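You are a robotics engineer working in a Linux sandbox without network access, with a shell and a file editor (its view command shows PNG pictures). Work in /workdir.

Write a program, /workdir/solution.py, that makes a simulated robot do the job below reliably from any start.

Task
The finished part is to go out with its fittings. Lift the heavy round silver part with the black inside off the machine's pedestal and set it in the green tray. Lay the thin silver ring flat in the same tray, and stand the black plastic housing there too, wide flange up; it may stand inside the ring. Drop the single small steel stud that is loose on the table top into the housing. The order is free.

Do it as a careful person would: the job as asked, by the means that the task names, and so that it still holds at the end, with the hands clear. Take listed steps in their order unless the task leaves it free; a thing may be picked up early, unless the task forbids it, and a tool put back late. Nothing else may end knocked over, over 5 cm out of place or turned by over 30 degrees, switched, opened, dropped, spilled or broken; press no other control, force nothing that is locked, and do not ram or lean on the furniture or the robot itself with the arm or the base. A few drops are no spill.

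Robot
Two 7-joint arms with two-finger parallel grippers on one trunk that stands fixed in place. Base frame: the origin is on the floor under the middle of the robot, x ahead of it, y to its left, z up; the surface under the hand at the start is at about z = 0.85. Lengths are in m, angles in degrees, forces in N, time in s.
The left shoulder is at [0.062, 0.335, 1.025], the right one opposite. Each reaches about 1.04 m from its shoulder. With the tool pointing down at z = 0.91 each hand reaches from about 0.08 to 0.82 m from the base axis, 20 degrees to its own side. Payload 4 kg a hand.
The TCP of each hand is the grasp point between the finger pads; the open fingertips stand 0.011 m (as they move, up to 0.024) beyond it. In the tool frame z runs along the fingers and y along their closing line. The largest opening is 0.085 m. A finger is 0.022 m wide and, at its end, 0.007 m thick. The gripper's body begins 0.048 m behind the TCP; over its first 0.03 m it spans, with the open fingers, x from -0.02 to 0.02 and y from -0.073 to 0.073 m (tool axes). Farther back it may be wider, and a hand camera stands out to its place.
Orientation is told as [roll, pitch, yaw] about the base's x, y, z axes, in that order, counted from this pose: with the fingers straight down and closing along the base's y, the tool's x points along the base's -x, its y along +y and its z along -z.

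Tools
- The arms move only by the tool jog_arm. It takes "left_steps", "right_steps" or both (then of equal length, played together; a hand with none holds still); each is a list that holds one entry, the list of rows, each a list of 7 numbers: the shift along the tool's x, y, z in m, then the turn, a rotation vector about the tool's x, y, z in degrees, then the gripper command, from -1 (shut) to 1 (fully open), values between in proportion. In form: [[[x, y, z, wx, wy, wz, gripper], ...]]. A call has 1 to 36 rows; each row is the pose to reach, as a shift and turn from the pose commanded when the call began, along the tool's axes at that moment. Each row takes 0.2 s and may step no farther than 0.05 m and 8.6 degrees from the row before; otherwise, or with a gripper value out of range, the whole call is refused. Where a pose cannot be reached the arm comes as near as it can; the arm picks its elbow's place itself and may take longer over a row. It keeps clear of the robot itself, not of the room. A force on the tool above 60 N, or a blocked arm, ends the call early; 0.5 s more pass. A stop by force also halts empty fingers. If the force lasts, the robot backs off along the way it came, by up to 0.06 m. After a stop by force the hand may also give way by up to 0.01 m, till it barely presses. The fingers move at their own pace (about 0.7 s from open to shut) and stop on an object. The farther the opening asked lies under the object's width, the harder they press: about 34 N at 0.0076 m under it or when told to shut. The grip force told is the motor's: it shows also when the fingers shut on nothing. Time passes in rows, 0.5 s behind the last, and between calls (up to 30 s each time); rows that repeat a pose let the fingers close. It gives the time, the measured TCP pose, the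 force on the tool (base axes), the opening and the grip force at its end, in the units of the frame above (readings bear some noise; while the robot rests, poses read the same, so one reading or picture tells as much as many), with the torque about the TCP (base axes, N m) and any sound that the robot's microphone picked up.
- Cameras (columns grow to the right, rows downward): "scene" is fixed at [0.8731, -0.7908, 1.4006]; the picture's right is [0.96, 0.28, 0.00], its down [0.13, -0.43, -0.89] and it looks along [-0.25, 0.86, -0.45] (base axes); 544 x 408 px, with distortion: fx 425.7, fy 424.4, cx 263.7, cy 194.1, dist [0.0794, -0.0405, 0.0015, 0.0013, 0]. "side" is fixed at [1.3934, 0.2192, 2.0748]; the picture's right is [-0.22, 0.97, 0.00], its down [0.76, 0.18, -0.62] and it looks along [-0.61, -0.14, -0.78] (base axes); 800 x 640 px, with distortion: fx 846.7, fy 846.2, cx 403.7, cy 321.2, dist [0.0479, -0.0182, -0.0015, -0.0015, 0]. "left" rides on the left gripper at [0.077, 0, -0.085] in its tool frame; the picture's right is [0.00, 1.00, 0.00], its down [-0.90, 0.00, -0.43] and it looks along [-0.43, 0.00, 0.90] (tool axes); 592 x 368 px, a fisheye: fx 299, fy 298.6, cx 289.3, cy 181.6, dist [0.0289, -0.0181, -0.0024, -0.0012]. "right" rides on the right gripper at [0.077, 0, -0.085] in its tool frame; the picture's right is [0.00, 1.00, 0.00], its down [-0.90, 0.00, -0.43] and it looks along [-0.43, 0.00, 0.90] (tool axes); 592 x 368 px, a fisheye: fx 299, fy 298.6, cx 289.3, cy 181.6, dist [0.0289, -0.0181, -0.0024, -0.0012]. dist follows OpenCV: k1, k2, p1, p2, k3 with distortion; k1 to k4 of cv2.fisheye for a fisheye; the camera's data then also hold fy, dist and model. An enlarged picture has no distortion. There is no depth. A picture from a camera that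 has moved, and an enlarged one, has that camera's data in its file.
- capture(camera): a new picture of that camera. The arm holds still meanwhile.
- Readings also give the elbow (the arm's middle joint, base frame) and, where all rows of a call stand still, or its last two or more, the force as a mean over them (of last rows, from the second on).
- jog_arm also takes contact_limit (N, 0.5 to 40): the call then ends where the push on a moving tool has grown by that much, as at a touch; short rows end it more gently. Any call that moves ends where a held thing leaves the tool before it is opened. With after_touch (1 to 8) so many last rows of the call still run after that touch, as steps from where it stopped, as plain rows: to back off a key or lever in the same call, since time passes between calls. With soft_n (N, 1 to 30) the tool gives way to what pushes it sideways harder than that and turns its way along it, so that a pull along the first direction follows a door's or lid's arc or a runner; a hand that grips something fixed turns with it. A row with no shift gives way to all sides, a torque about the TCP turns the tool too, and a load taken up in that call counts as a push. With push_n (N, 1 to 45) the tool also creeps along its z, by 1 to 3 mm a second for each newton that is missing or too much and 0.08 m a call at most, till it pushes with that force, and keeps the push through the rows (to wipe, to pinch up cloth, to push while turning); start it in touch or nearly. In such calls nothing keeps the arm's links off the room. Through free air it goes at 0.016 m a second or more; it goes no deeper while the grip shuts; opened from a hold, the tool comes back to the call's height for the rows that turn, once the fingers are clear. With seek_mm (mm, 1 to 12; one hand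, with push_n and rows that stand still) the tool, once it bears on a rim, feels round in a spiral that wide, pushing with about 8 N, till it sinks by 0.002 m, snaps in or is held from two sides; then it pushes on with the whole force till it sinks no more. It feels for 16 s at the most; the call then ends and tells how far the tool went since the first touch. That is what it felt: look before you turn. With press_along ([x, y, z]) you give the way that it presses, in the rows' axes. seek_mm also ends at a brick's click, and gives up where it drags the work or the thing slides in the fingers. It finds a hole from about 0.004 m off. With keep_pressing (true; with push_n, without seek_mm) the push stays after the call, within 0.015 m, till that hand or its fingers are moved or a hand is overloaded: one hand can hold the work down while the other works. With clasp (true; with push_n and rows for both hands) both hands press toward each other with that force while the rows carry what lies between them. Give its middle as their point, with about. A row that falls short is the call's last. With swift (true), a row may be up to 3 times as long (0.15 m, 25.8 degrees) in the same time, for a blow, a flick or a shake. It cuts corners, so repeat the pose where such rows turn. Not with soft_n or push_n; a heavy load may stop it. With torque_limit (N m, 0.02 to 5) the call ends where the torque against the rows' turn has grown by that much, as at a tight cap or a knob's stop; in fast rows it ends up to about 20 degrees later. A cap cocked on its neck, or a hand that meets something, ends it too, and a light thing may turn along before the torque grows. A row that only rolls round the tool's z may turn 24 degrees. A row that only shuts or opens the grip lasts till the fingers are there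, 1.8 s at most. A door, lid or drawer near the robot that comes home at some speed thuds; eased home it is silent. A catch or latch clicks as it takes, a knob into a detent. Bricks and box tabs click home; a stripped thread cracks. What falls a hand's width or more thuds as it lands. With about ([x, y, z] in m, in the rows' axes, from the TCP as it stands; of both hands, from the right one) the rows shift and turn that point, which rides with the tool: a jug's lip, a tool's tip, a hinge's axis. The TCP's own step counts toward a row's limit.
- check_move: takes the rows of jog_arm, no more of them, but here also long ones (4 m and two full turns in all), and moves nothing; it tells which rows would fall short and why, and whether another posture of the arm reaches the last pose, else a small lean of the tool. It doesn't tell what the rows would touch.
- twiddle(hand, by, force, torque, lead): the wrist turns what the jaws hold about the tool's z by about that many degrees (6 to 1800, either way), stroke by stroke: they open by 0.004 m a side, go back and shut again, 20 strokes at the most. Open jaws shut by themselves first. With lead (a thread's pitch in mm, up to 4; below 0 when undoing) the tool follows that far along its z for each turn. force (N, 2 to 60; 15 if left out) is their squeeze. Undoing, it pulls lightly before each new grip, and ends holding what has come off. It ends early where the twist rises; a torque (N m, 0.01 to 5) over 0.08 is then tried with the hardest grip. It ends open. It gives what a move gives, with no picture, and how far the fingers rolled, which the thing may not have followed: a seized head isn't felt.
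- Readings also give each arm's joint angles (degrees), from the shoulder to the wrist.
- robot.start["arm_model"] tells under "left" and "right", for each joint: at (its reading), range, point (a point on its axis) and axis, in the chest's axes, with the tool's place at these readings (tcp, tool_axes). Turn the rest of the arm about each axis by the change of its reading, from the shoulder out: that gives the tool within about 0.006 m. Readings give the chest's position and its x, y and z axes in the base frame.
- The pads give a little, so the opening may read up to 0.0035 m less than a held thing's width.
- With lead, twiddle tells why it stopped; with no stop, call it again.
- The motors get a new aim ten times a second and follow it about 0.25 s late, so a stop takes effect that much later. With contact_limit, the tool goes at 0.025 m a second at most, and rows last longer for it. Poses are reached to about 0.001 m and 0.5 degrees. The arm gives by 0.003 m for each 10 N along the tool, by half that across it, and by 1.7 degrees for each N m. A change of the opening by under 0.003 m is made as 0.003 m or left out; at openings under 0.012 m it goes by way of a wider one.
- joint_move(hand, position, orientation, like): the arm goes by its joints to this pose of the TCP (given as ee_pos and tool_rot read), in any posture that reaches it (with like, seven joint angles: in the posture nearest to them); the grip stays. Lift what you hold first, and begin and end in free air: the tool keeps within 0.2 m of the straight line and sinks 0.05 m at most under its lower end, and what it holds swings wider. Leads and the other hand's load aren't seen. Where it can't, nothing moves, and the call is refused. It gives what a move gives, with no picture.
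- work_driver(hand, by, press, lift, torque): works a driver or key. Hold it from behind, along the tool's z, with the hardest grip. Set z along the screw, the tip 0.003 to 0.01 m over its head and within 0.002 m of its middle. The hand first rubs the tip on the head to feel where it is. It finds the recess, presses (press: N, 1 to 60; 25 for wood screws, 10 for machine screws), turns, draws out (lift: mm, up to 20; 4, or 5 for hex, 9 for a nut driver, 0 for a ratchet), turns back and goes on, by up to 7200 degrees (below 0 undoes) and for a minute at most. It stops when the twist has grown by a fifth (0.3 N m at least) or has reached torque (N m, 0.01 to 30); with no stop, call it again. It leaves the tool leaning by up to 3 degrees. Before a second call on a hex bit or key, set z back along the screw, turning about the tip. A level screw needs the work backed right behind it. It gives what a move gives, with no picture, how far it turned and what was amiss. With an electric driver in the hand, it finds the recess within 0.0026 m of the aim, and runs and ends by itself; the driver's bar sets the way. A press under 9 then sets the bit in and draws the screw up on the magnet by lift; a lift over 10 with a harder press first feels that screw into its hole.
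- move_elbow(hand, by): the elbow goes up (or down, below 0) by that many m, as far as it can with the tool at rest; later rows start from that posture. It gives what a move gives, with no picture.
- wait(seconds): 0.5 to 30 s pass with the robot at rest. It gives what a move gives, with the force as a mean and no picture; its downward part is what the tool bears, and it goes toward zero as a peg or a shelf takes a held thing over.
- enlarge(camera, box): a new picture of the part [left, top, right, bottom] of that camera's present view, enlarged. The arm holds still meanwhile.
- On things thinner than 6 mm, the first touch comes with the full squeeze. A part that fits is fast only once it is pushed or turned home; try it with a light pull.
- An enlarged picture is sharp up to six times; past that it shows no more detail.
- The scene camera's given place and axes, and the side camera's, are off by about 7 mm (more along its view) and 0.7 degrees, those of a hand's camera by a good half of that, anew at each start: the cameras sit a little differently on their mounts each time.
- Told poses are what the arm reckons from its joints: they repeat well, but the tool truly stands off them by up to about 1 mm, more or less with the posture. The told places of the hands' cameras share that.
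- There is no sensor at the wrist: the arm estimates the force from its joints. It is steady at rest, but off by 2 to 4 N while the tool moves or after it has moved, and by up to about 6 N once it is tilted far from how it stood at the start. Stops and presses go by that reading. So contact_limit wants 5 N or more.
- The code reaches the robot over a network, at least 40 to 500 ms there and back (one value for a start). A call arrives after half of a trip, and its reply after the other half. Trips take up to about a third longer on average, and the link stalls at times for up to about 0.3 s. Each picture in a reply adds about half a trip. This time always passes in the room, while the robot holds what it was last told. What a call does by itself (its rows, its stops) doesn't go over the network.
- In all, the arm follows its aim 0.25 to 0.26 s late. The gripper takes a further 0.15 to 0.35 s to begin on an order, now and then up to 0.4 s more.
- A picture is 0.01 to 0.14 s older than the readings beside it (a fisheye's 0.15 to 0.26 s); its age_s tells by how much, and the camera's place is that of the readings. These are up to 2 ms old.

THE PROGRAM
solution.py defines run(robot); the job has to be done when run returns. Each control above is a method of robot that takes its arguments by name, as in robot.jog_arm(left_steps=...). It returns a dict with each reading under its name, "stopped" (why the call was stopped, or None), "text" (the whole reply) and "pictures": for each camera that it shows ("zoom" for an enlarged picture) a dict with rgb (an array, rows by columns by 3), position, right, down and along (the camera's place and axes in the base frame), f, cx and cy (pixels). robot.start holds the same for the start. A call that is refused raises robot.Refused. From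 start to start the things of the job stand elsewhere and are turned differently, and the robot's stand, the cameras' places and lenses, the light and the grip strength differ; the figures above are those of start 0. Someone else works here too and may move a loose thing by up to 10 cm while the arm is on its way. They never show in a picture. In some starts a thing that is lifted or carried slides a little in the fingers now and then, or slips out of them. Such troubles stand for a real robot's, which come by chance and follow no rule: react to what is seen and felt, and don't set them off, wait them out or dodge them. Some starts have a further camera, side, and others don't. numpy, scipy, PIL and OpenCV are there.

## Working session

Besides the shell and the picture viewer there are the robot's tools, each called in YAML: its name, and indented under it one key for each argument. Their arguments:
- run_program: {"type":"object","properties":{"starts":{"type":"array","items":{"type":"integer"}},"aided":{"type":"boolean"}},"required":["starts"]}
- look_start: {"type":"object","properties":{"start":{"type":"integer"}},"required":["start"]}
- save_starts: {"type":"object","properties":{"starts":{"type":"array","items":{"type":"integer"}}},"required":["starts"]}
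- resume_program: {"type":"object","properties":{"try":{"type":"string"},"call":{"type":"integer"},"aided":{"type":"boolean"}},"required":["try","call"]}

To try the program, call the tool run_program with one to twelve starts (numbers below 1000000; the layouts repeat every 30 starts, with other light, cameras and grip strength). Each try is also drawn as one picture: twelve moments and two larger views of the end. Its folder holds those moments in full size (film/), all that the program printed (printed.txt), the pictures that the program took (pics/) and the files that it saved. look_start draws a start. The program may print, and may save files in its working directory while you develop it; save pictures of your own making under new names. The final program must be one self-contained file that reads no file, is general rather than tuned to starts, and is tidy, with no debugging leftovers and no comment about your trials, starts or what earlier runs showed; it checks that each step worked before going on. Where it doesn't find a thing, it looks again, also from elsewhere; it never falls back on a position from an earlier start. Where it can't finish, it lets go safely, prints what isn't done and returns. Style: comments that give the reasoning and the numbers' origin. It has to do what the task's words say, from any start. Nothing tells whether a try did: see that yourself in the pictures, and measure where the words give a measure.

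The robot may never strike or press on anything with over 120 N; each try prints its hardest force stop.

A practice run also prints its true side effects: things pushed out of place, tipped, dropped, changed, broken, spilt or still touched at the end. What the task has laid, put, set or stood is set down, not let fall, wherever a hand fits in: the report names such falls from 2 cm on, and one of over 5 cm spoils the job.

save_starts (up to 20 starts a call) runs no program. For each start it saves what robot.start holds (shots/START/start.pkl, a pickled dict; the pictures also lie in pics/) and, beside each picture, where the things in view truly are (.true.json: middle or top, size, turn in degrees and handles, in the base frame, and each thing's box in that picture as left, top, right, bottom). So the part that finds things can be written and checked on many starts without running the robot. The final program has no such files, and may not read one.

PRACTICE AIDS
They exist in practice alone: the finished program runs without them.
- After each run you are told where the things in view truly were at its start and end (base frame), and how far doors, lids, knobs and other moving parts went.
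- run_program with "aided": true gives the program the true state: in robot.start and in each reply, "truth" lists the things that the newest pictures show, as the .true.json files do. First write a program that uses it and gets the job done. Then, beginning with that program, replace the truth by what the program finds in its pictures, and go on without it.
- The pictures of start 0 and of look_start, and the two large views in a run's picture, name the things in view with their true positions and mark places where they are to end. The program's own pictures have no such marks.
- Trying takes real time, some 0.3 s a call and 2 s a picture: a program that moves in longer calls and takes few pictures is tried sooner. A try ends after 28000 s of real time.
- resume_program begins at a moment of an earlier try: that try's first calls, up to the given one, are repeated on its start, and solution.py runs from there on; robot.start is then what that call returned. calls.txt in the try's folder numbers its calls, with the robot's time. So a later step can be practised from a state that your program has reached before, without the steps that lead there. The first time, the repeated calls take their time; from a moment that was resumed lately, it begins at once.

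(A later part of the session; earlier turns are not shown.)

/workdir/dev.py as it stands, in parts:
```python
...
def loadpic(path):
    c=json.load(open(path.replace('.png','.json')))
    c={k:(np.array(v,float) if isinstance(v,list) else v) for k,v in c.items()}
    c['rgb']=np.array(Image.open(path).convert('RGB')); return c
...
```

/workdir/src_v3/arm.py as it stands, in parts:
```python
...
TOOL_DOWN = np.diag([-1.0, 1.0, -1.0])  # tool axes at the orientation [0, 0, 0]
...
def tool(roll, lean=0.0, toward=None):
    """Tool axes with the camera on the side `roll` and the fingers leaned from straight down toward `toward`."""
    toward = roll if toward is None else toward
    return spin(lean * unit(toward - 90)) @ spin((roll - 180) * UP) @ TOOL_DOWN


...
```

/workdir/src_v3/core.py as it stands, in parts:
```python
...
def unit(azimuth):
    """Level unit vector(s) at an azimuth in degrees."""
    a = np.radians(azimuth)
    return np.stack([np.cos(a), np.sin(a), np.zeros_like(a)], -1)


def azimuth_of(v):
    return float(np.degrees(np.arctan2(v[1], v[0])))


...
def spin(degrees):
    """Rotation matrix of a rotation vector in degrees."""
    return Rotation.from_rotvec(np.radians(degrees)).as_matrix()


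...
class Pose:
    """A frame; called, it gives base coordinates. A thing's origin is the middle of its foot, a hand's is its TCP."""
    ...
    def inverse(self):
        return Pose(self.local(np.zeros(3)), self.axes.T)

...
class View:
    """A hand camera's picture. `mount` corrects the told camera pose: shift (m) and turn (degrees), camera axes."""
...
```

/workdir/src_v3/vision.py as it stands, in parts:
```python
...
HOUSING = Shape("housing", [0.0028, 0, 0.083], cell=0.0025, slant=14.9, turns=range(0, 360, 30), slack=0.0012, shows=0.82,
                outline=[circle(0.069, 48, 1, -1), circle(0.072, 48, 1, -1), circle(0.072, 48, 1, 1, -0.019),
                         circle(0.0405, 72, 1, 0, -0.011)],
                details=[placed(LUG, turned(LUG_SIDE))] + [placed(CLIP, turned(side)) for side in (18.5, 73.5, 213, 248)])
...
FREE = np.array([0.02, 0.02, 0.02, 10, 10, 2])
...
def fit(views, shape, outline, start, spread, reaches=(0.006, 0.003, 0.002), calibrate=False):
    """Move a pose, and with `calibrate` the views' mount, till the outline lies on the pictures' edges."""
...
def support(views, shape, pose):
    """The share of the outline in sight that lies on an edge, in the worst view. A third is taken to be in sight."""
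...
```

View /workdir/m.png

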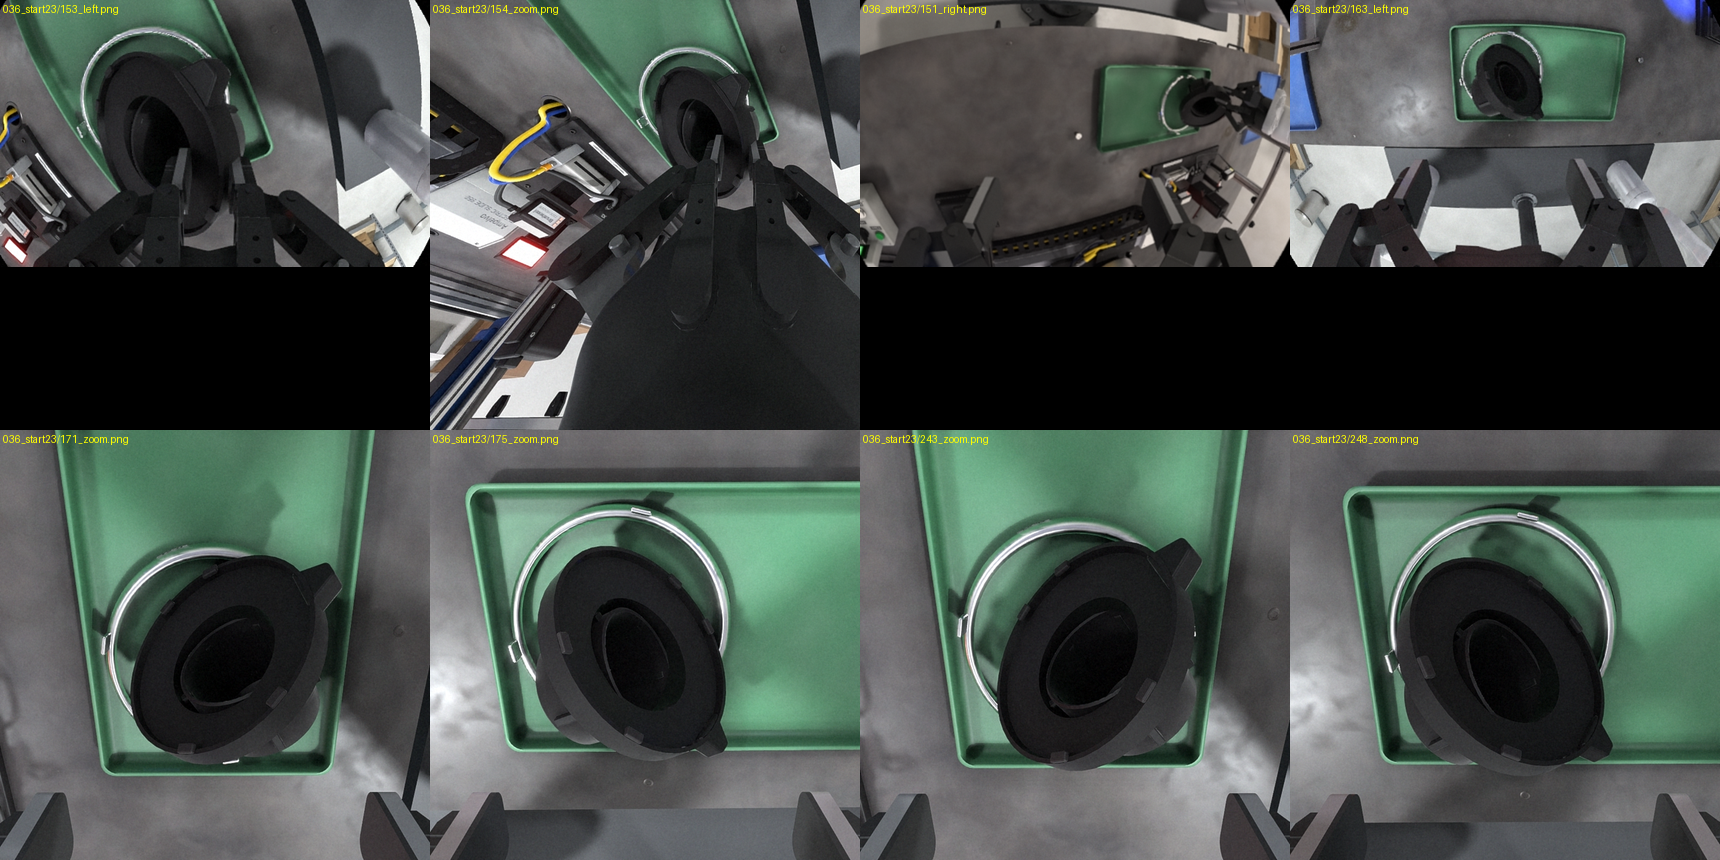

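```bash
cd /workdir && cat dev.py | head -50; cat > g4.py <<'E'
from h4 import *
import time
P='runs/036_start23/pics/'
mount=np.array([0.0005,0.0041,-0.0122,0.4437,-0.3321,0.099])
hand=Pose([0.355,0.1094,0.977],Rotation.from_euler('xyz',[0.1,0,65.2],degrees=True).as_matrix()@TOOL_DOWN)
grip=Pose([0,0.056,0.081],tool(180))
for f in ('154_zoom','153_left'):
    views_=[View(loadpic(P+f+'.png'),mount,0.023)]
    expected=hand@grip.inverse(); pivot=unit(azimuth_of(expected.origin-hand.origin)+90)
    for a in range(30,80,5):
        start=Pose(hand.origin,spin(a*pivot)@hand.axes)@grip.inverse()
        p=fit(views_,HOUSING,HOUSING.whole,start,FREE)
        print(f,a,round(p.tilt,1),round(p.yaw,1),p(HOUSING.middle),round(support(views_,HOUSING,p),2),(p.inverse()@hand).origin)
E
python3 g4.py
```

```text
import json,glob,re,pickle
import numpy as np, cv2
from PIL import Image
def loadpic(path):
    c=json.load(open(path.replace('.png','.json')))
    c={k:(np.array(v,float) if isinstance(v,list) else v) for k,v in c.items()}
    c['rgb']=np.array(Image.open(path).convert('RGB')); return c
def draw(view,pts,out=None,scale=2,img=None,col=(255,0,0)):
    if img is None: img=cv2.resize(np.clip(view.rgb,0,255).astype(np.uint8),None,fx=scale,fy=scale,interpolation=cv2.INTER_CUBIC)
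    for u in view.project(np.reshape(pts,(-1,3))):
        if np.all(np.abs(u)<5000): cv2.circle(img,(int(round(((u[0]+.5)*scale-.5)*16)),int(round(((u[1]+.5)*scale-.5)*16))),16,col,-1,cv2.LINE_AA,4)
    if out: Image.fromarray(img).save(out)
    return img
def survey(s):
    f=glob.glob(f'/workdir/runs/*_start{s}/survey.pkl')[-1]; return pickle.load(open(f,'rb'))
def sheet(ims,cols,cw,out,labels=None):
    ims=[np.clip(i,0,255).astype(np.uint8) for i in ims]
    ims=[cv2.resize(i,(cw,int(i.shape[0]*cw/i.shape[1])),interpolation=cv2.INTER_AREA) for i in ims]
    if labels:
        for i,l in zip(ims,labels): cv2.putText(i,str(l),(3,13),0,0.45,(255,255,0))
    rows=[ims[k:k+cols] for k in range(0,len(ims),cols)]
    W=np.zeros((sum(max(i.shape[0] for i in r) for r in rows),cols*cw,3),np.uint8); y=0
    for r in rows:
        for k,i in enumerate(r): W[y:y+i.shape[0],k*cw:(k+1)*cw]=i
        y+=max(i.shape[0] for i in r)
    Image.fromarray(W).save(out)
154_zoom 30 26.4 65.8 [0.4002 0.0974 0.9463] 0.32 [-0.0051  0.0549  0.0899]
154_zoom 35 35.2 70.1 [0.3942 0.0964 0.9527] 0.41 [0.0022 0.0477 0.0791]
154_zoom 40 41.7 66.8 [0.391  0.0941 0.9522] 0.33 [0.0026 0.0457 0.0755]
154_zoom 45 40.6 64.8 [0.3975 0.0982 0.9262] 0.38 [-0.007   0.0656  0.0932]
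154_zoom 50 51.3 65.9 [0.3882 0.0971 0.9418] 0.36 [0.0005 0.0496 0.0774]
154_zoom 55 56.0 64.9 [0.3864 0.0967 0.9342] 0.35 [0.003  0.0545 0.079 ]
154_zoom 60 60.8 65.9 [0.3819 0.094  0.9292] 0.32 [0.0078 0.0566 0.0793]
154_zoom 65 65.9 66.6 [0.3774 0.0964 0.9287] 0.35 [0.0087 0.0544 0.0792]
154_zoom 70 71.3 66.0 [0.3753 0.099  0.9226] 0.24 [0.0088 0.0586 0.0789]
154_zoom 75 75.2 65.4 [0.3693 0.1055 0.9311] 0.2 [0.001  0.0481 0.0805]
153_left 30 31.2 64.9 [0.3945 0.0912 0.9615] 0.35 [0.0017 0.0452 0.0738]
153_left 35 31.9 65.8 [0.3964 0.0956 0.9474] 0.48 [-0.0023  0.0524  0.0851]
153_left 40 41.2 64.0 [0.3924 0.0938 0.951 ] 0.39 [-0.0006  0.0475  0.0759]
153_left 45 41.2 63.6 [0.3967 0.0977 0.9272] 0.38 [-0.0075  0.0645  0.0922]
153_left 50 50.0 65.4 [0.3892 0.0969 0.9389] 0.46 [-0.0014  0.0524  0.0797]
153_left 55 54.9 66.0 [0.3915 0.1044 0.9228] 0.42 [-0.0074  0.0647  0.0852]
153_left 60 59.4 62.7 [0.3825 0.096  0.9308] 0.29 [-0.0013  0.0552  0.0802]
153_left 65 65.7 65.5 [0.3782 0.0965 0.9268] 0.31 [0.0066 0.0565 0.0795]
153_left 70 70.9 66.0 [0.3718 0.101  0.9364] 0.26 [0.0045 0.0445 0.0786]
153_left 75 74.8 65.1 [0.3692 0.1062 0.9319] 0.23 [-0.001   0.0472  0.0811]
```

```bash
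cd /workdir && ls && wc -l src/*.py && cat src/core.py
```

```text
__pycache__
bench.py
cam.py
cap.py
debug.py
dev.py
ds.py
e1.py
e10.py
e11.py
e12.py
e13.py
e2.py
e3.py
e4.py
e5.py
e6.py
e7.py
e8.py
e9.py
g1.py
g2.py
g3.py
g4.py
h1.py
h2.py
h3.py
h4.py
h5.py
h6.py
kin.py
lib0.py
m.png
mk.sh
mont.py
off.py
pics
pr.sh
runs
s1.py
s2.py
s3.py
s4.py
shots
solution.py
src
src_v1
src_v2
src_v3
start0
t1.py
t10.py
t11.py
t12.py
t13.py
t14.py
t15.py
t16.py
t17.py
t18.py
t19.py
t2.py
t20.py
t21.py
t3.py
t4.py
t5.py
t6.py
t7.py
t8.py
t9.py
truth.py
v
x1.py
x2.py
x3.py
x4.py
x5.py
x6.py
x7.py
x8.py
x9.py
  165 src/arm.py
  147 src/core.py
  509 src/job.py
  186 src/vision.py
 1007 total
from collections import namedtuple

import cv2
import numpy as np
from scipy.optimize import least_squares
from scipy.spatial.transform import Rotation

UP = np.array([0.0, 0.0, 1.0])
TABLE = 0.85


class Trouble(Exception):
    """A step that cannot be finished."""


# ---------------------------------------------------------------------------------------------------- geometry

def unit(azimuth):
    """Level unit vector(s) at an azimuth in degrees."""
    a = np.radians(azimuth)
    return np.stack([np.cos(a), np.sin(a), np.zeros_like(a)], -1)


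def azimuth_of(v):
    return float(np.degrees(np.arctan2(v[1], v[0])))


def wrap(angle, period=360.0):
    return (angle + period / 2) % period - period / 2


def spin(degrees):
    """Rotation matrix of a rotation vector in degrees."""
    return Rotation.from_rotvec(np.radians(degrees)).as_matrix()


def at(p, z):
    return np.array([p[0], p[1], z], float)


def apart(p, q):
    """Level distance."""
    return float(np.hypot(p[0] - q[0], p[1] - q[1]))


class Pose:
    """A frame; called, it gives base coordinates. A thing's origin is the middle of its foot, a hand's is its TCP."""

    def __init__(self, origin, axes):
        self.origin, self.axes = np.array(origin, float), axes
        self.tilt = float(np.degrees(np.arccos(np.clip(axes[2, 2], -1, 1))))
        self.yaw = azimuth_of(axes[:, 0])

    def __call__(self, local):
        return self.origin + np.asarray(local) @ self.axes.T

    def local(self, points):
        return (points - self.origin) @ self.axes

    def __matmul__(self, inner):
        return Pose(self(inner.origin), self.axes @ inner.axes)

    def inverse(self):
        return Pose(self.local(np.zeros(3)), self.axes.T)

    def nudged(self, change):
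        return Pose(self.origin + change[:3], spin(change[3:]) @ self.axes)

    def moved_to(self, origin):
        return Pose(origin, self.axes)

    def raised(self, by):
        return Pose(self.origin + by * UP, self.axes)


def upright(origin, yaw=0.0):
    return Pose(origin, spin(yaw * UP))


# ---------------------------------------------------------------------------------------------------- pictures

CAMERA_AT = np.array([0.077, 0.0, -0.085])  # hand camera in tool axes
CAMERA_SLANT = 25.5                         # degrees that it looks toward the fingers
CAMERA_AXES = spin([0, -CAMERA_SLANT, 0]) @ spin([0, 0, 90])
FULL_OPENING = 0.085


def fingertip(opening):
    """How far the fingertips stand beyond the TCP. They swing on 57 mm links: 11 mm when open, 24 mm when shut."""
    return np.sqrt(0.0569 ** 2 - (opening / 2 - 0.0054) ** 2) - 0.0321


class View:
    """A hand camera's picture. `mount` corrects the told camera pose: shift (m) and turn (degrees), camera axes."""

    def __init__(self, picture, mount, opening):
        self.picture, self.opening = picture, opening
        self.focal = np.array([picture["f"], picture.get("fy", picture["f"])], float)
        self.middle = np.array([picture["cx"], picture["cy"]], float)
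        self.fisheye = picture["dist"] if picture.get("model") == "fisheye" else None
        self.rgb = cv2.GaussianBlur(np.asarray(picture["rgb"], np.float32), (0, 0), 0.8)
        red, green, blue = np.moveaxis(self.rgb, -1, 0)
        # Steps in the logarithm do not depend on the light. Red leaves out the tray's green and the blue lamp.
        light = np.log(0.7 * red + 0.3 * green + 8)
        self.images = {"light": light,
                       "steel": light - 2 * np.maximum(green - np.maximum(red, blue), 0) / (green + 8),
                       "green": (green - (red + blue) / 2) / (np.median(green) + 8),
                       "yellow": (np.minimum(red, green) - blue) / (np.maximum(red, green) + 30)}
        self.set_mount(mount)

    def set_mount(self, mount):
        told = np.array([self.picture[axis] for axis in ("right", "down", "along")], float)
        self.mount = mount
        self.position = np.array(self.picture["position"], float) + mount[:3] @ told
        self.axes = spin(mount[3:]) @ told

    def local(self, points):
        return (points - self.position) @ self.axes.T

    def project(self, points):
        q = self.local(points)
        if self.fisheye is None:
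            scale = 1 / np.maximum(q[..., 2], 1e-3)
        else:
            r = np.maximum(np.hypot(q[..., 0], q[..., 1]), 1e-9)
            angle = np.minimum(np.arctan2(r, q[..., 2]), 1.4)
            scale = angle * np.polyval([*self.fisheye[::-1], 1.0], angle ** 2) / r
        return self.middle + self.focal * q[..., :2] * scale[..., None]

    def behind_gripper(self, points):
        """Whether the line of sight meets a finger (22 mm wide, spreading out behind its tip) or the palm."""
        sight = self.local(points) @ CAMERA_AXES.T
        hidden = np.zeros(sight.shape[:-1], bool)
        for side in (0.015, 0.0, -0.015):
            share = (side - CAMERA_AT[0]) / np.minimum(sight[..., 0], -1e-6)
            out = np.abs(share * sight[..., 1]) - self.opening / 2
            back = fingertip(self.opening) + 0.005 - CAMERA_AT[2] - share * sight[..., 2]
            hidden |= (share < 1) & (back > 0) & (out < 0.012 + 0.5 * back) & ((out > -0.005) | (back > 0.055))
        return hidden

    def sample(self, image, points):
        """Values of one of `images` at points (rows x columns x 3); NaN where they are not in sight."""
        values = cv2.remap(self.images[image], self.project(points).astype(np.float32), None, cv2.INTER_LINEAR,
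                           borderValue=np.nan)
        return np.where(self.behind_gripper(points), np.float32("nan"), values)
```

```bash
cd /workdir && cat src/vision.py
```

```text
# ---------------------------------------------------------------------------------------------------- outlines
# An outline is an array of rows: a point, the way to the lighter (greener) side of the edge, the edge's tangent, and
# the side from which it shows. That matters for a wall: seen from outside, its foot is the edge and not its top.

def circle(radius, count, lighter, seen_from=0, height=0.0):
    """`lighter` and `seen_from` are 1 for outside, -1 for inside."""
    around = np.arange(count) * 360 / count
    return np.hstack([radius * unit(around) + height * UP, lighter * unit(around), unit(around + 90), seen_from * unit(around)])


def line(start, end, count, seen_from=0):
    """The lighter side is on the left of the way from start to end; `seen_from` is 1 for that side."""
    along = np.subtract(end, start) / np.linalg.norm(np.subtract(end, start))
    left = unit(azimuth_of(along) + 90)
    return np.hstack([np.linspace(start, end, count), np.tile([*left, *along, *seen_from * left], (count, 1))])


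def placed(outlines, pose):
    """Outlines that are given in the frame `pose`, joined into one."""
    return (np.vstack(outlines).reshape(-1, 3) @ pose.axes.T).reshape(-1, 12) + np.r_[pose.origin, np.zeros(9)]


def facing(outline, pose, view):
    return ((pose.local(view.position) - outline[:, :3]) * outline[:, 9:]).sum(1) >= 0


def turned(yaw):
    return upright(np.zeros(3), yaw)


class Shape:
    """How a thing looks. `outline` is searched for on a grid of `cell` at each of `turns`; `details` tell the turn
    of a round thing. Both are given in the frame `face`, which stands at `middle` and slants down toward x.
    An edge counts as seen within `slack`; `shows` is the share of the edges that can be seen at one time."""

    def __init__(self, name, middle, outline, cell, details=(), slant=0.0, turns=(0,), slack=0.002, shows=1.0, image="light"):
        self.name, self.cell, self.turns, self.slack, self.shows, self.image = name, cell, turns, slack, shows, image
        self.middle = np.array(middle, float)
        self.face = Pose(middle, spin([0, slant, 0]))
        self.outline, self.whole = placed(outline, self.face), placed([*outline, *details], self.face)
        self.details = self.whole[len(self.outline):]
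        self.radius = np.hypot(*self.whole[:, :2].T).max()


# The sizes were measured in calibrated pictures of the things.
TRAY_FLOOR, TRAY_RIM = 0.004, 0.024
TRAY_ROOM = np.array([0.172, 0.092])  # half the inner length and width
TRAY = Shape("green tray", TRAY_RIM * UP, cell=0.005, turns=range(0, 180, 4), slack=0.001, image="green",
             outline=[placed([line([along, out, 0], [-along, out, 0], count, 1)], turned(yaw + half))
                      for yaw, along, out, count in ((0, 0.16, 0.1004, 40), (90, 0.08, 0.1804, 20)) for half in (0, 180)])

# The ring: the inner edge of its shiny bead, and the sides of its three upright tabs.
RING_TABS = np.array([28.0, 141.0, -128.5])
TAB = [line([0.080, -0.0065, 0.009], [0.0825, -0.0065, 0.014], 4), line([0.0825, 0.0065, 0.014], [0.080, 0.0065, 0.009], 4)]
RING = Shape("ring", 0.016 * UP, [circle(0.0745, 72, 1)], cell=0.002, details=[placed(TAB, turned(tab)) for tab in RING_TABS])
RING_ARC = Shape("ring", RING.middle, [circle(0.0745, 144, 1)[48:97]], cell=0.002)  # the third of it toward -x

# The housing: the rim of its slanting flange, 3 mm wide and 19 mm deep, the bore 11 mm under the rim, and on the rim
# a lug and four clips. The tube that it stands on is 9 mm off the bore.
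LUG_SIDE, TUBE = 138, np.array([-0.007, 0.005, 0])
LUG = [line([0.074, 0.0105, 0], [0.084, 0.006, 0], 6), line([0.0858, 0.004, 0], [0.0858, -0.004, 0], 4),
       line([0.084, -0.006, 0], [0.074, -0.0105, 0], 6)]
CLIP = [line([0.0685, 0.006, 0], [0.067, 0.006, 0], 2), line([0.066, 0.004, 0], [0.066, -0.004, 0], 4),
        line([0.067, -0.006, 0], [0.0685, -0.006, 0], 2)]
HOUSING = Shape("housing", [0.0028, 0, 0.083], cell=0.0025, slant=14.9, turns=range(0, 360, 30), slack=0.0012, shows=0.82,
                outline=[circle(0.069, 48, 1, -1), circle(0.072, 48, 1, -1), circle(0.072, 48, 1, 1, -0.019),
                         circle(0.0405, 72, 1, 0, -0.011)],
                details=[placed(LUG, turned(LUG_SIDE))] + [placed(CLIP, turned(side)) for side in (18.5, 73.5, 213, 248)])

# The part: the bright cap on its hub, the inside of its rim, and six brass inserts, one between each two spokes.
PART = Shape("round part", 0.0507 * UP, [circle(0.0075, 36, -1), circle(0.065, 36, 1, 0, 0.0093)],
             cell=0.0015, slack=0.0015,
             details=[placed([circle(0.0027, 8, -1)], upright(0.0626 * unit(a) - 0.0027 * UP)) for a in range(0, 360, 60)])

# How far a fit may take a pose: shifts in m, turns in degrees.
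SHIFTED = np.array([0.02, 0.02, 0, 0, 0, 0])
TURNED = np.array([0.02, 0.02, 0, 0, 0, 10])
TILTED = np.array([0.02, 0.02, 0.02, 10, 10, 0])
FREE = np.array([0.02, 0.02, 0.02, 10, 10, 2])
MOUNT = np.array([0.003, 0.003, 0.007, 0.4, 0.4, 0.4])  # the stated scatter of a hand camera on its mount

Edges = namedtuple("Edges", "in_sight step offset plane")
EDGE_STEP = 0.05  # a 5 % step within 1.5 mm stands clear of the grain


def plan_grid(middle, radius, cell):
    steps = np.arange(-radius, radius + cell / 2, cell)
    return middle + np.stack([*np.meshgrid(steps, steps, indexing="ij"), np.zeros((len(steps),) * 2)], -1)


def peaks(score, count):
    """Indices of the highest local maxima."""
    tops = np.argwhere(score >= cv2.dilate(score, np.ones((9, 9), np.uint8)))
    return [tuple(top) for top in tops[np.argsort(-score[tuple(tops.T)])[:count]]]


def search(view, shape, surface, radius, count):
    """Likeliest poses standing on the frame `surface`: those where the picture, redrawn from above at the height of
    each outline point, slopes the way that the outline says."""
    margin = int(shape.radius / shape.cell) + 2
    grid = plan_grid(np.zeros(3), radius + margin * shape.cell, shape.cell)
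    size = len(grid) - 2 * margin
    heights = np.round(shape.outline[:, 2] / 0.004) * 0.004
    slopes = {}
    for height in set(heights):
        slope = np.gradient(cv2.GaussianBlur(view.sample(shape.image, surface(grid + height * UP)), (5, 5), 1))
        slopes[height] = np.nan_to_num(slope / (np.hypot(*slope) + 0.04))  # a glare counts no more than a plain edge
    scores = np.zeros((len(shape.turns), size, size), np.float32)
    for score, turn in zip(scores, shape.turns):
        for row, height in zip(placed([shape.outline], turned(turn)).astype(np.float32), heights):
            i, j = np.round(row[:2] / shape.cell).astype(int) + margin
            for slope, share in zip(slopes[height], row[3:5]):
                score += share * slope[i:i + size, j:j + size]
    return [surface @ upright(grid[i + margin, j + margin], shape.turns[scores[:, i, j].argmax()])
            for i, j in peaks(scores.max(0), count)]


def trace(view, shape, outline, pose, reach):
    """The strongest edge within `reach` of each outline point; `plane` is the normal of the plane of sight through it."""
    points, normals, tangents = pose(outline[:, :3]), outline[:, 3:6] @ pose.axes.T, outline[:, 6:9] @ pose.axes.T
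    offsets = np.arange(-reach - 0.00075, reach + 0.0008, 0.00025)
    profile = view.sample(shape.image, points[:, None] + offsets[:, None] * normals[:, None])
    rise = profile[:, 6:] - profile[:, :-6]
    in_sight = np.isfinite(rise).all(1) & facing(outline, pose, view)
    rise = np.where(in_sight[:, None], rise, 0)
    weight = np.maximum(rise - 0.7 * rise.max(1, keepdims=True), 0) + 1e-9
    offset = weight @ offsets[3:-3] / weight.sum(1)
    plane = np.cross(points + offset[:, None] * normals - view.position, tangents) @ view.axes.T
    return Edges(in_sight, rise.max(1), offset, plane / np.linalg.norm(plane, axis=1, keepdims=True))


def fit(views, shape, outline, start, spread, reaches=(0.006, 0.003, 0.002), calibrate=False):
    """Move a pose, and with `calibrate` the views' mount, till the outline lies on the pictures' edges."""

    def misses(change, edges, scale):
        points = start.nudged(change[:6] * spread)(outline[:, :3])
        for view in views if calibrate else ():
            view.set_mount(change[6:] * MOUNT)
        return np.concatenate([change] + [(view.local(points) * e.plane).sum(1)[e.step > EDGE_STEP] / scale
                                          for view, e in zip(views, edges)])

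    change = np.zeros(12 if calibrate else 6)
    for reach in reaches:
        edges = [trace(view, shape, outline, start.nudged(change[:6] * spread), reach) for view in views]
        change = least_squares(misses, change, loss="cauchy", args=(edges, max(reach / 5, shape.slack / 3)), max_nfev=15).x
        misses(change, edges, 1.0)
    return start.nudged(change[:6] * spread)


def support(views, shape, pose):
    """The share of the outline in sight that lies on an edge, in the worst view. A third is taken to be in sight."""
    shares = []
    for view in views:
        e = trace(view, shape, shape.whole, pose, shape.slack + 0.001)
        shares.append(np.sum((e.step > EDGE_STEP) & (np.abs(e.offset) < shape.slack)) / max(e.in_sight.sum(), len(e.step) / 3))
    return min(shares) / shape.shows


def refine(views, shape, pose, spread):
    """Fit a round thing: first its outline, then the turn at which its details show best, then all together."""
    pose = fit(views, shape, shape.outline, pose, spread)
    turns = [shape.face @ turned(yaw) @ shape.face.inverse() for yaw in range(0, 360, 2)]
    copies = np.vstack([placed([shape.details], turn) for turn in turns])
    steps = sum(np.clip(trace(view, shape, copies, pose, shape.slack).step, 0, 0.3) for view in views)
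    pose = pose @ turns[steps.reshape(len(turns), -1).sum(1).argmax()]
    return fit(views, shape, shape.whole, pose, np.maximum(spread, [0, 0, 0, 0, 0, 1]), (0.004, 0.002, 0.002))


def best_fit(views, shape, starts, spread):
    """The best supported of the fits from several starts, each at several turns, and its support."""
    poses = [refine(views, shape, pose @ turned(yaw), spread) for pose in starts for yaw in shape.turns[::2]]
    return max(((pose, support(views, shape, pose)) for pose in poses), key=lambda pair: pair[1])


def spots(view, grid, size):
    """By how much a spot of `size` mm on a 1 mm grid is lighter and less green than all that lies 13 mm about it."""
    steel = view.sample("steel", grid)
    inner, outer = (cv2.GaussianBlur(steel, (width, width), width / 4) for width in (size, 5))
    about = [np.roll(outer, np.round(13 * way[:2]).astype(int), (0, 1)) for way in unit(np.arange(0, 360, 22.5))]
    return np.nan_to_num(inner - np.sort(about, 0)[-2])


def stud_spots(view, grid):
    """Spots on something much darker than the table, as the machine's bolts are, do not count."""
    light = view.sample("light", grid)
    return spots(view, grid, 11) * (cv2.medianBlur(np.uint8(np.nan_to_num(light) > np.nanmedian(light) - 0.4), 35) > 0)
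```

```bash
cd /workdir && cat src/arm.py
```

```text
# ---------------------------------------------------------------------------------------------------- arms

TOOL_DOWN = np.diag([-1.0, 1.0, -1.0])  # tool axes at the orientation [0, 0, 0]
WRIST_BACK = 0.3095                     # from the TCP to the wrist's middle
# The machine's nozzle hangs down to z = 1.295 from x = 0.61 on, so a wrist that is high stays nearer than this.
WRIST_AHEAD = 0.47
CLEAR_HEIGHT = 1.0                      # TCP height at which the fingers clear the housing, the tallest loose thing


def tool(roll, lean=0.0, toward=None):
    """Tool axes with the camera on the side `roll` and the fingers leaned from straight down toward `toward`."""
    toward = roll if toward is None else toward
    return spin(lean * unit(toward - 90)) @ spin((roll - 180) * UP) @ TOOL_DOWN


def wrist_of(hand):
    return hand([0, 0, -WRIST_BACK])


class Arm:
    """One arm, moved by poses in the base frame, with its hand camera."""

    def __init__(self, robot, side):
        self.robot, self.side = robot, side
        self.outward = 1 if side == "left" else -1
        # The last joint turns the camera from the robot's side (180) by way of the inner side to the far one.
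        self.rolls = 180 + 90 * self.outward, 180 + 180 * self.outward
        self.mid_roll = 180 + 140 * self.outward
        self.shoulder = np.array([0.062, 0.335 * self.outward, 1.025])
        self.mount = np.zeros(6)
        self.opening = FULL_OPENING
        self.read(robot.start)
        self.aim = self.hand

    def read(self, reply):
        turn = Rotation.from_euler("xyz", reply[self.side + "_tool_rot"], degrees=True)
        self.hand = Pose(reply[self.side + "_ee_pos"], turn.as_matrix() @ TOOL_DOWN)
        self.width = float(reply[self.side + "_grip_width"])
        self.joints, self.elbow = reply[self.side + "_joint angles"], reply[self.side + "_elbow"]

    def lean_and_roll(self, axes):
        """Split an orientation into the fingers' lean (a rotation vector) and the camera's side (an azimuth)."""
        pivot = np.cross(-UP, axes[:, 2])
        lean = pivot / max(np.linalg.norm(pivot), 1e-9) * np.degrees(np.arccos(np.clip(-axes[2, 2], -1, 1)))
        return lean, self.mid_roll + wrap(azimuth_of(spin(-lean) @ axes[:, 0]) - self.mid_roll)

    def move(self, *waypoints, step=0.04, turn=7.5, touch=None):
        """Go straight from pose to pose, by `step` and `turn` a row. False if stopped or out of reach."""
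        poses = []
        for a, b in zip((self.aim, *waypoints), waypoints):
            (lean_a, roll_a), (lean_b, roll_b) = self.lean_and_roll(a.axes), self.lean_and_roll(b.axes)
            angle = np.linalg.norm(lean_b - lean_a) + abs(roll_b - roll_a)
            count = int(np.ceil(max(np.linalg.norm(b.origin - a.origin) / step, angle / turn) - 1e-3))
            poses += [Pose(a.origin + s * (b.origin - a.origin),
                           spin(lean_a + s * (lean_b - lean_a)) @ tool(roll_a + s * (roll_b - roll_a)))
                      for s in np.linspace(0, 1, count + 1)[1:]]
        rows = min(36, int(170 / turn))  # a call stays under half a turn, beyond which a rotation vector flips
        return all(self.play(poses[i:i + rows], touch) for i in range(0, len(poses), rows))

    def play(self, poses, touch=None):
        grip = float(np.clip(2 * self.opening / FULL_OPENING - 1, -1, 1))
        rows = [[*self.aim.local(pose.origin).tolist(),
                 *Rotation.from_matrix(self.aim.axes.T @ pose.axes).as_rotvec(degrees=True).tolist(), grip] for pose in poses]
        limit = {} if touch is None else {"contact_limit": touch}
        reply = self.robot.jog_arm(**{self.side + "_steps": [rows]}, **limit)
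        self.read(reply)
        # After a stop or a row out of reach the robot counts on from where the tool is, not from the row.
        if reply["stopped"] or "out of reach" in reply["text"]:
            self.aim = self.hand
            return not reply["stopped"] and np.linalg.norm(self.hand.origin - poses[-1].origin) < 0.003
        self.aim = poses[-1]
        return True

    def travel(self, goal):
        """Take an empty hand to a pose: out from under the nozzle, up, across, down, and in again."""
        start, end = (hand.nudged([-max(wrist_of(hand)[0] - WRIST_AHEAD, 0), 0, 0, 0, 0, 0]) for hand in (self.aim, goal))
        up, over = (hand.moved_to(at(hand.origin, max(hand.origin[2], CLEAR_HEIGHT))) for hand in (start, end))
        if not self.move(start, up, over):
            self.move(self.aim.raised(0.03))
            self.straighten()
            self.move(over)
        self.straighten()
        return self.move(end, goal)

    def straighten(self, swing=0):
        """With the elbow above the shoulder, joints 1 and 3 trade turns till one of them is at its end. So the arm is
        put back in its plain posture, where joint 1 points to the wrist and joints 3 and 5 are straight, or in one
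        with the elbow `swing` degrees inward of that."""
        if abs(self.joints[2] - swing) < 30 and abs(self.joints[4]) < 90:
            return
        self.move(self.aim.raised(max(CLEAR_HEIGHT + 0.07 - self.aim.origin[2], 0)))  # a joint move may dip by 0.05 m
        reach = wrist_of(self.aim) - self.shoulder
        heading, bend = azimuth_of(reach), self.joints[3]
        upper = np.degrees(np.arctan2(np.hypot(*reach[:2]), reach[2])) - bend / 2
        roll = self.lean_and_roll(self.aim.axes)[1]
        like = [0.7 * swing - self.outward * heading, upper, swing, bend, 0, 70, 180 - self.outward * (roll - 180 - heading)]
        turn = Rotation.from_matrix(self.aim.axes @ TOOL_DOWN).as_euler("xyz", degrees=True)
        try:
            reply = self.robot.joint_move(hand=self.side, position=self.aim.origin.tolist(), orientation=turn.tolist(), like=like)
        except self.robot.Refused:
            return
        self.read(reply)
        if reply["stopped"]:
            self.aim = self.hand

    def feel(self, goal, touch):
        """Go slowly to a pose, up to a push of `touch` newtons; gives how far before it the hand was stopped."""
        self.move(goal, step=0.004, touch=touch)
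        return np.linalg.norm(self.hand.origin - goal.origin)

    def jaws(self, opening):
        self.opening = opening
        self.play([self.aim] * 3)

    def holds(self):
        """Whether there is something between the fingers, once they have had time to shut."""
        if self.opening > 0:
            return False
        self.jaws(0)
        return self.width > 0.003

    def swing_elbow(self, height):
        self.read(self.robot.move_elbow(hand=self.side, by=float(height - self.elbow[2])))

    def stand_by(self):
        """Wait high up on the arm's own side, with the tray in view. What is still held is first put down."""
        if self.holds():
            self.feel(self.aim.moved_to(at(self.aim.origin, TABLE + 0.027)), touch=7)
            self.jaws(self.width + 0.008)
            self.move(self.aim.raised(0.06), step=0.01)
        self.opening = FULL_OPENING
        self.travel(Pose([0.33, 0.36 * self.outward, 1.17], tool(180, 20, toward=-90 * self.outward)))

    def look(self):
        """A picture once the arm is still: it is 0.2 s older than the pose that it is labelled with."""
        self.read(self.robot.wait(seconds=0.5))
        return View(self.robot.capture(camera=self.side)["pictures"][self.side], self.mount, self.width)

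    def look_at(self, point, roll, distance):
        """A picture with the fingers aimed at `point`; they lean as needed to keep the wrist in free room."""
        out = np.clip(point[1] * self.outward, -0.08, 0.42)
        way = at(point, 0) - [np.clip(point[0], 0.25, WRIST_AHEAD), out * self.outward, 0]
        lean = np.degrees(np.arcsin(min(np.linalg.norm(way) / (distance + WRIST_BACK), 0.5)))
        axes = tool(roll, lean, toward=azimuth_of(way))
        self.opening = FULL_OPENING
        self.travel(Pose(point - distance * axes[:, 2], axes))
        return self.look()

    def look_down(self, point, height):
        """A picture with the camera straight above `point`."""
        axes = tool(self.rolls[0], CAMERA_SLANT)
        self.opening = FULL_OPENING
        self.travel(Pose(point + height * UP - axes @ CAMERA_AT, axes))
        return self.look()

    def zoom(self, view, point, radius):
        """The ball about `point`, enlarged from the present view."""
        reach = view.focal[0] * radius / np.linalg.norm(point - view.position)
        size = np.array(view.rgb.shape[1::-1]) - 1
        middle = np.clip(view.project(point), 20, size - 20)
        box = np.r_[np.maximum(middle - reach, 0), np.minimum(middle + reach, size)]
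        reply = self.robot.enlarge(camera=self.side, box=[int(b) for b in box])
        return View(reply["pictures"]["zoom"], self.mount, self.width)
```

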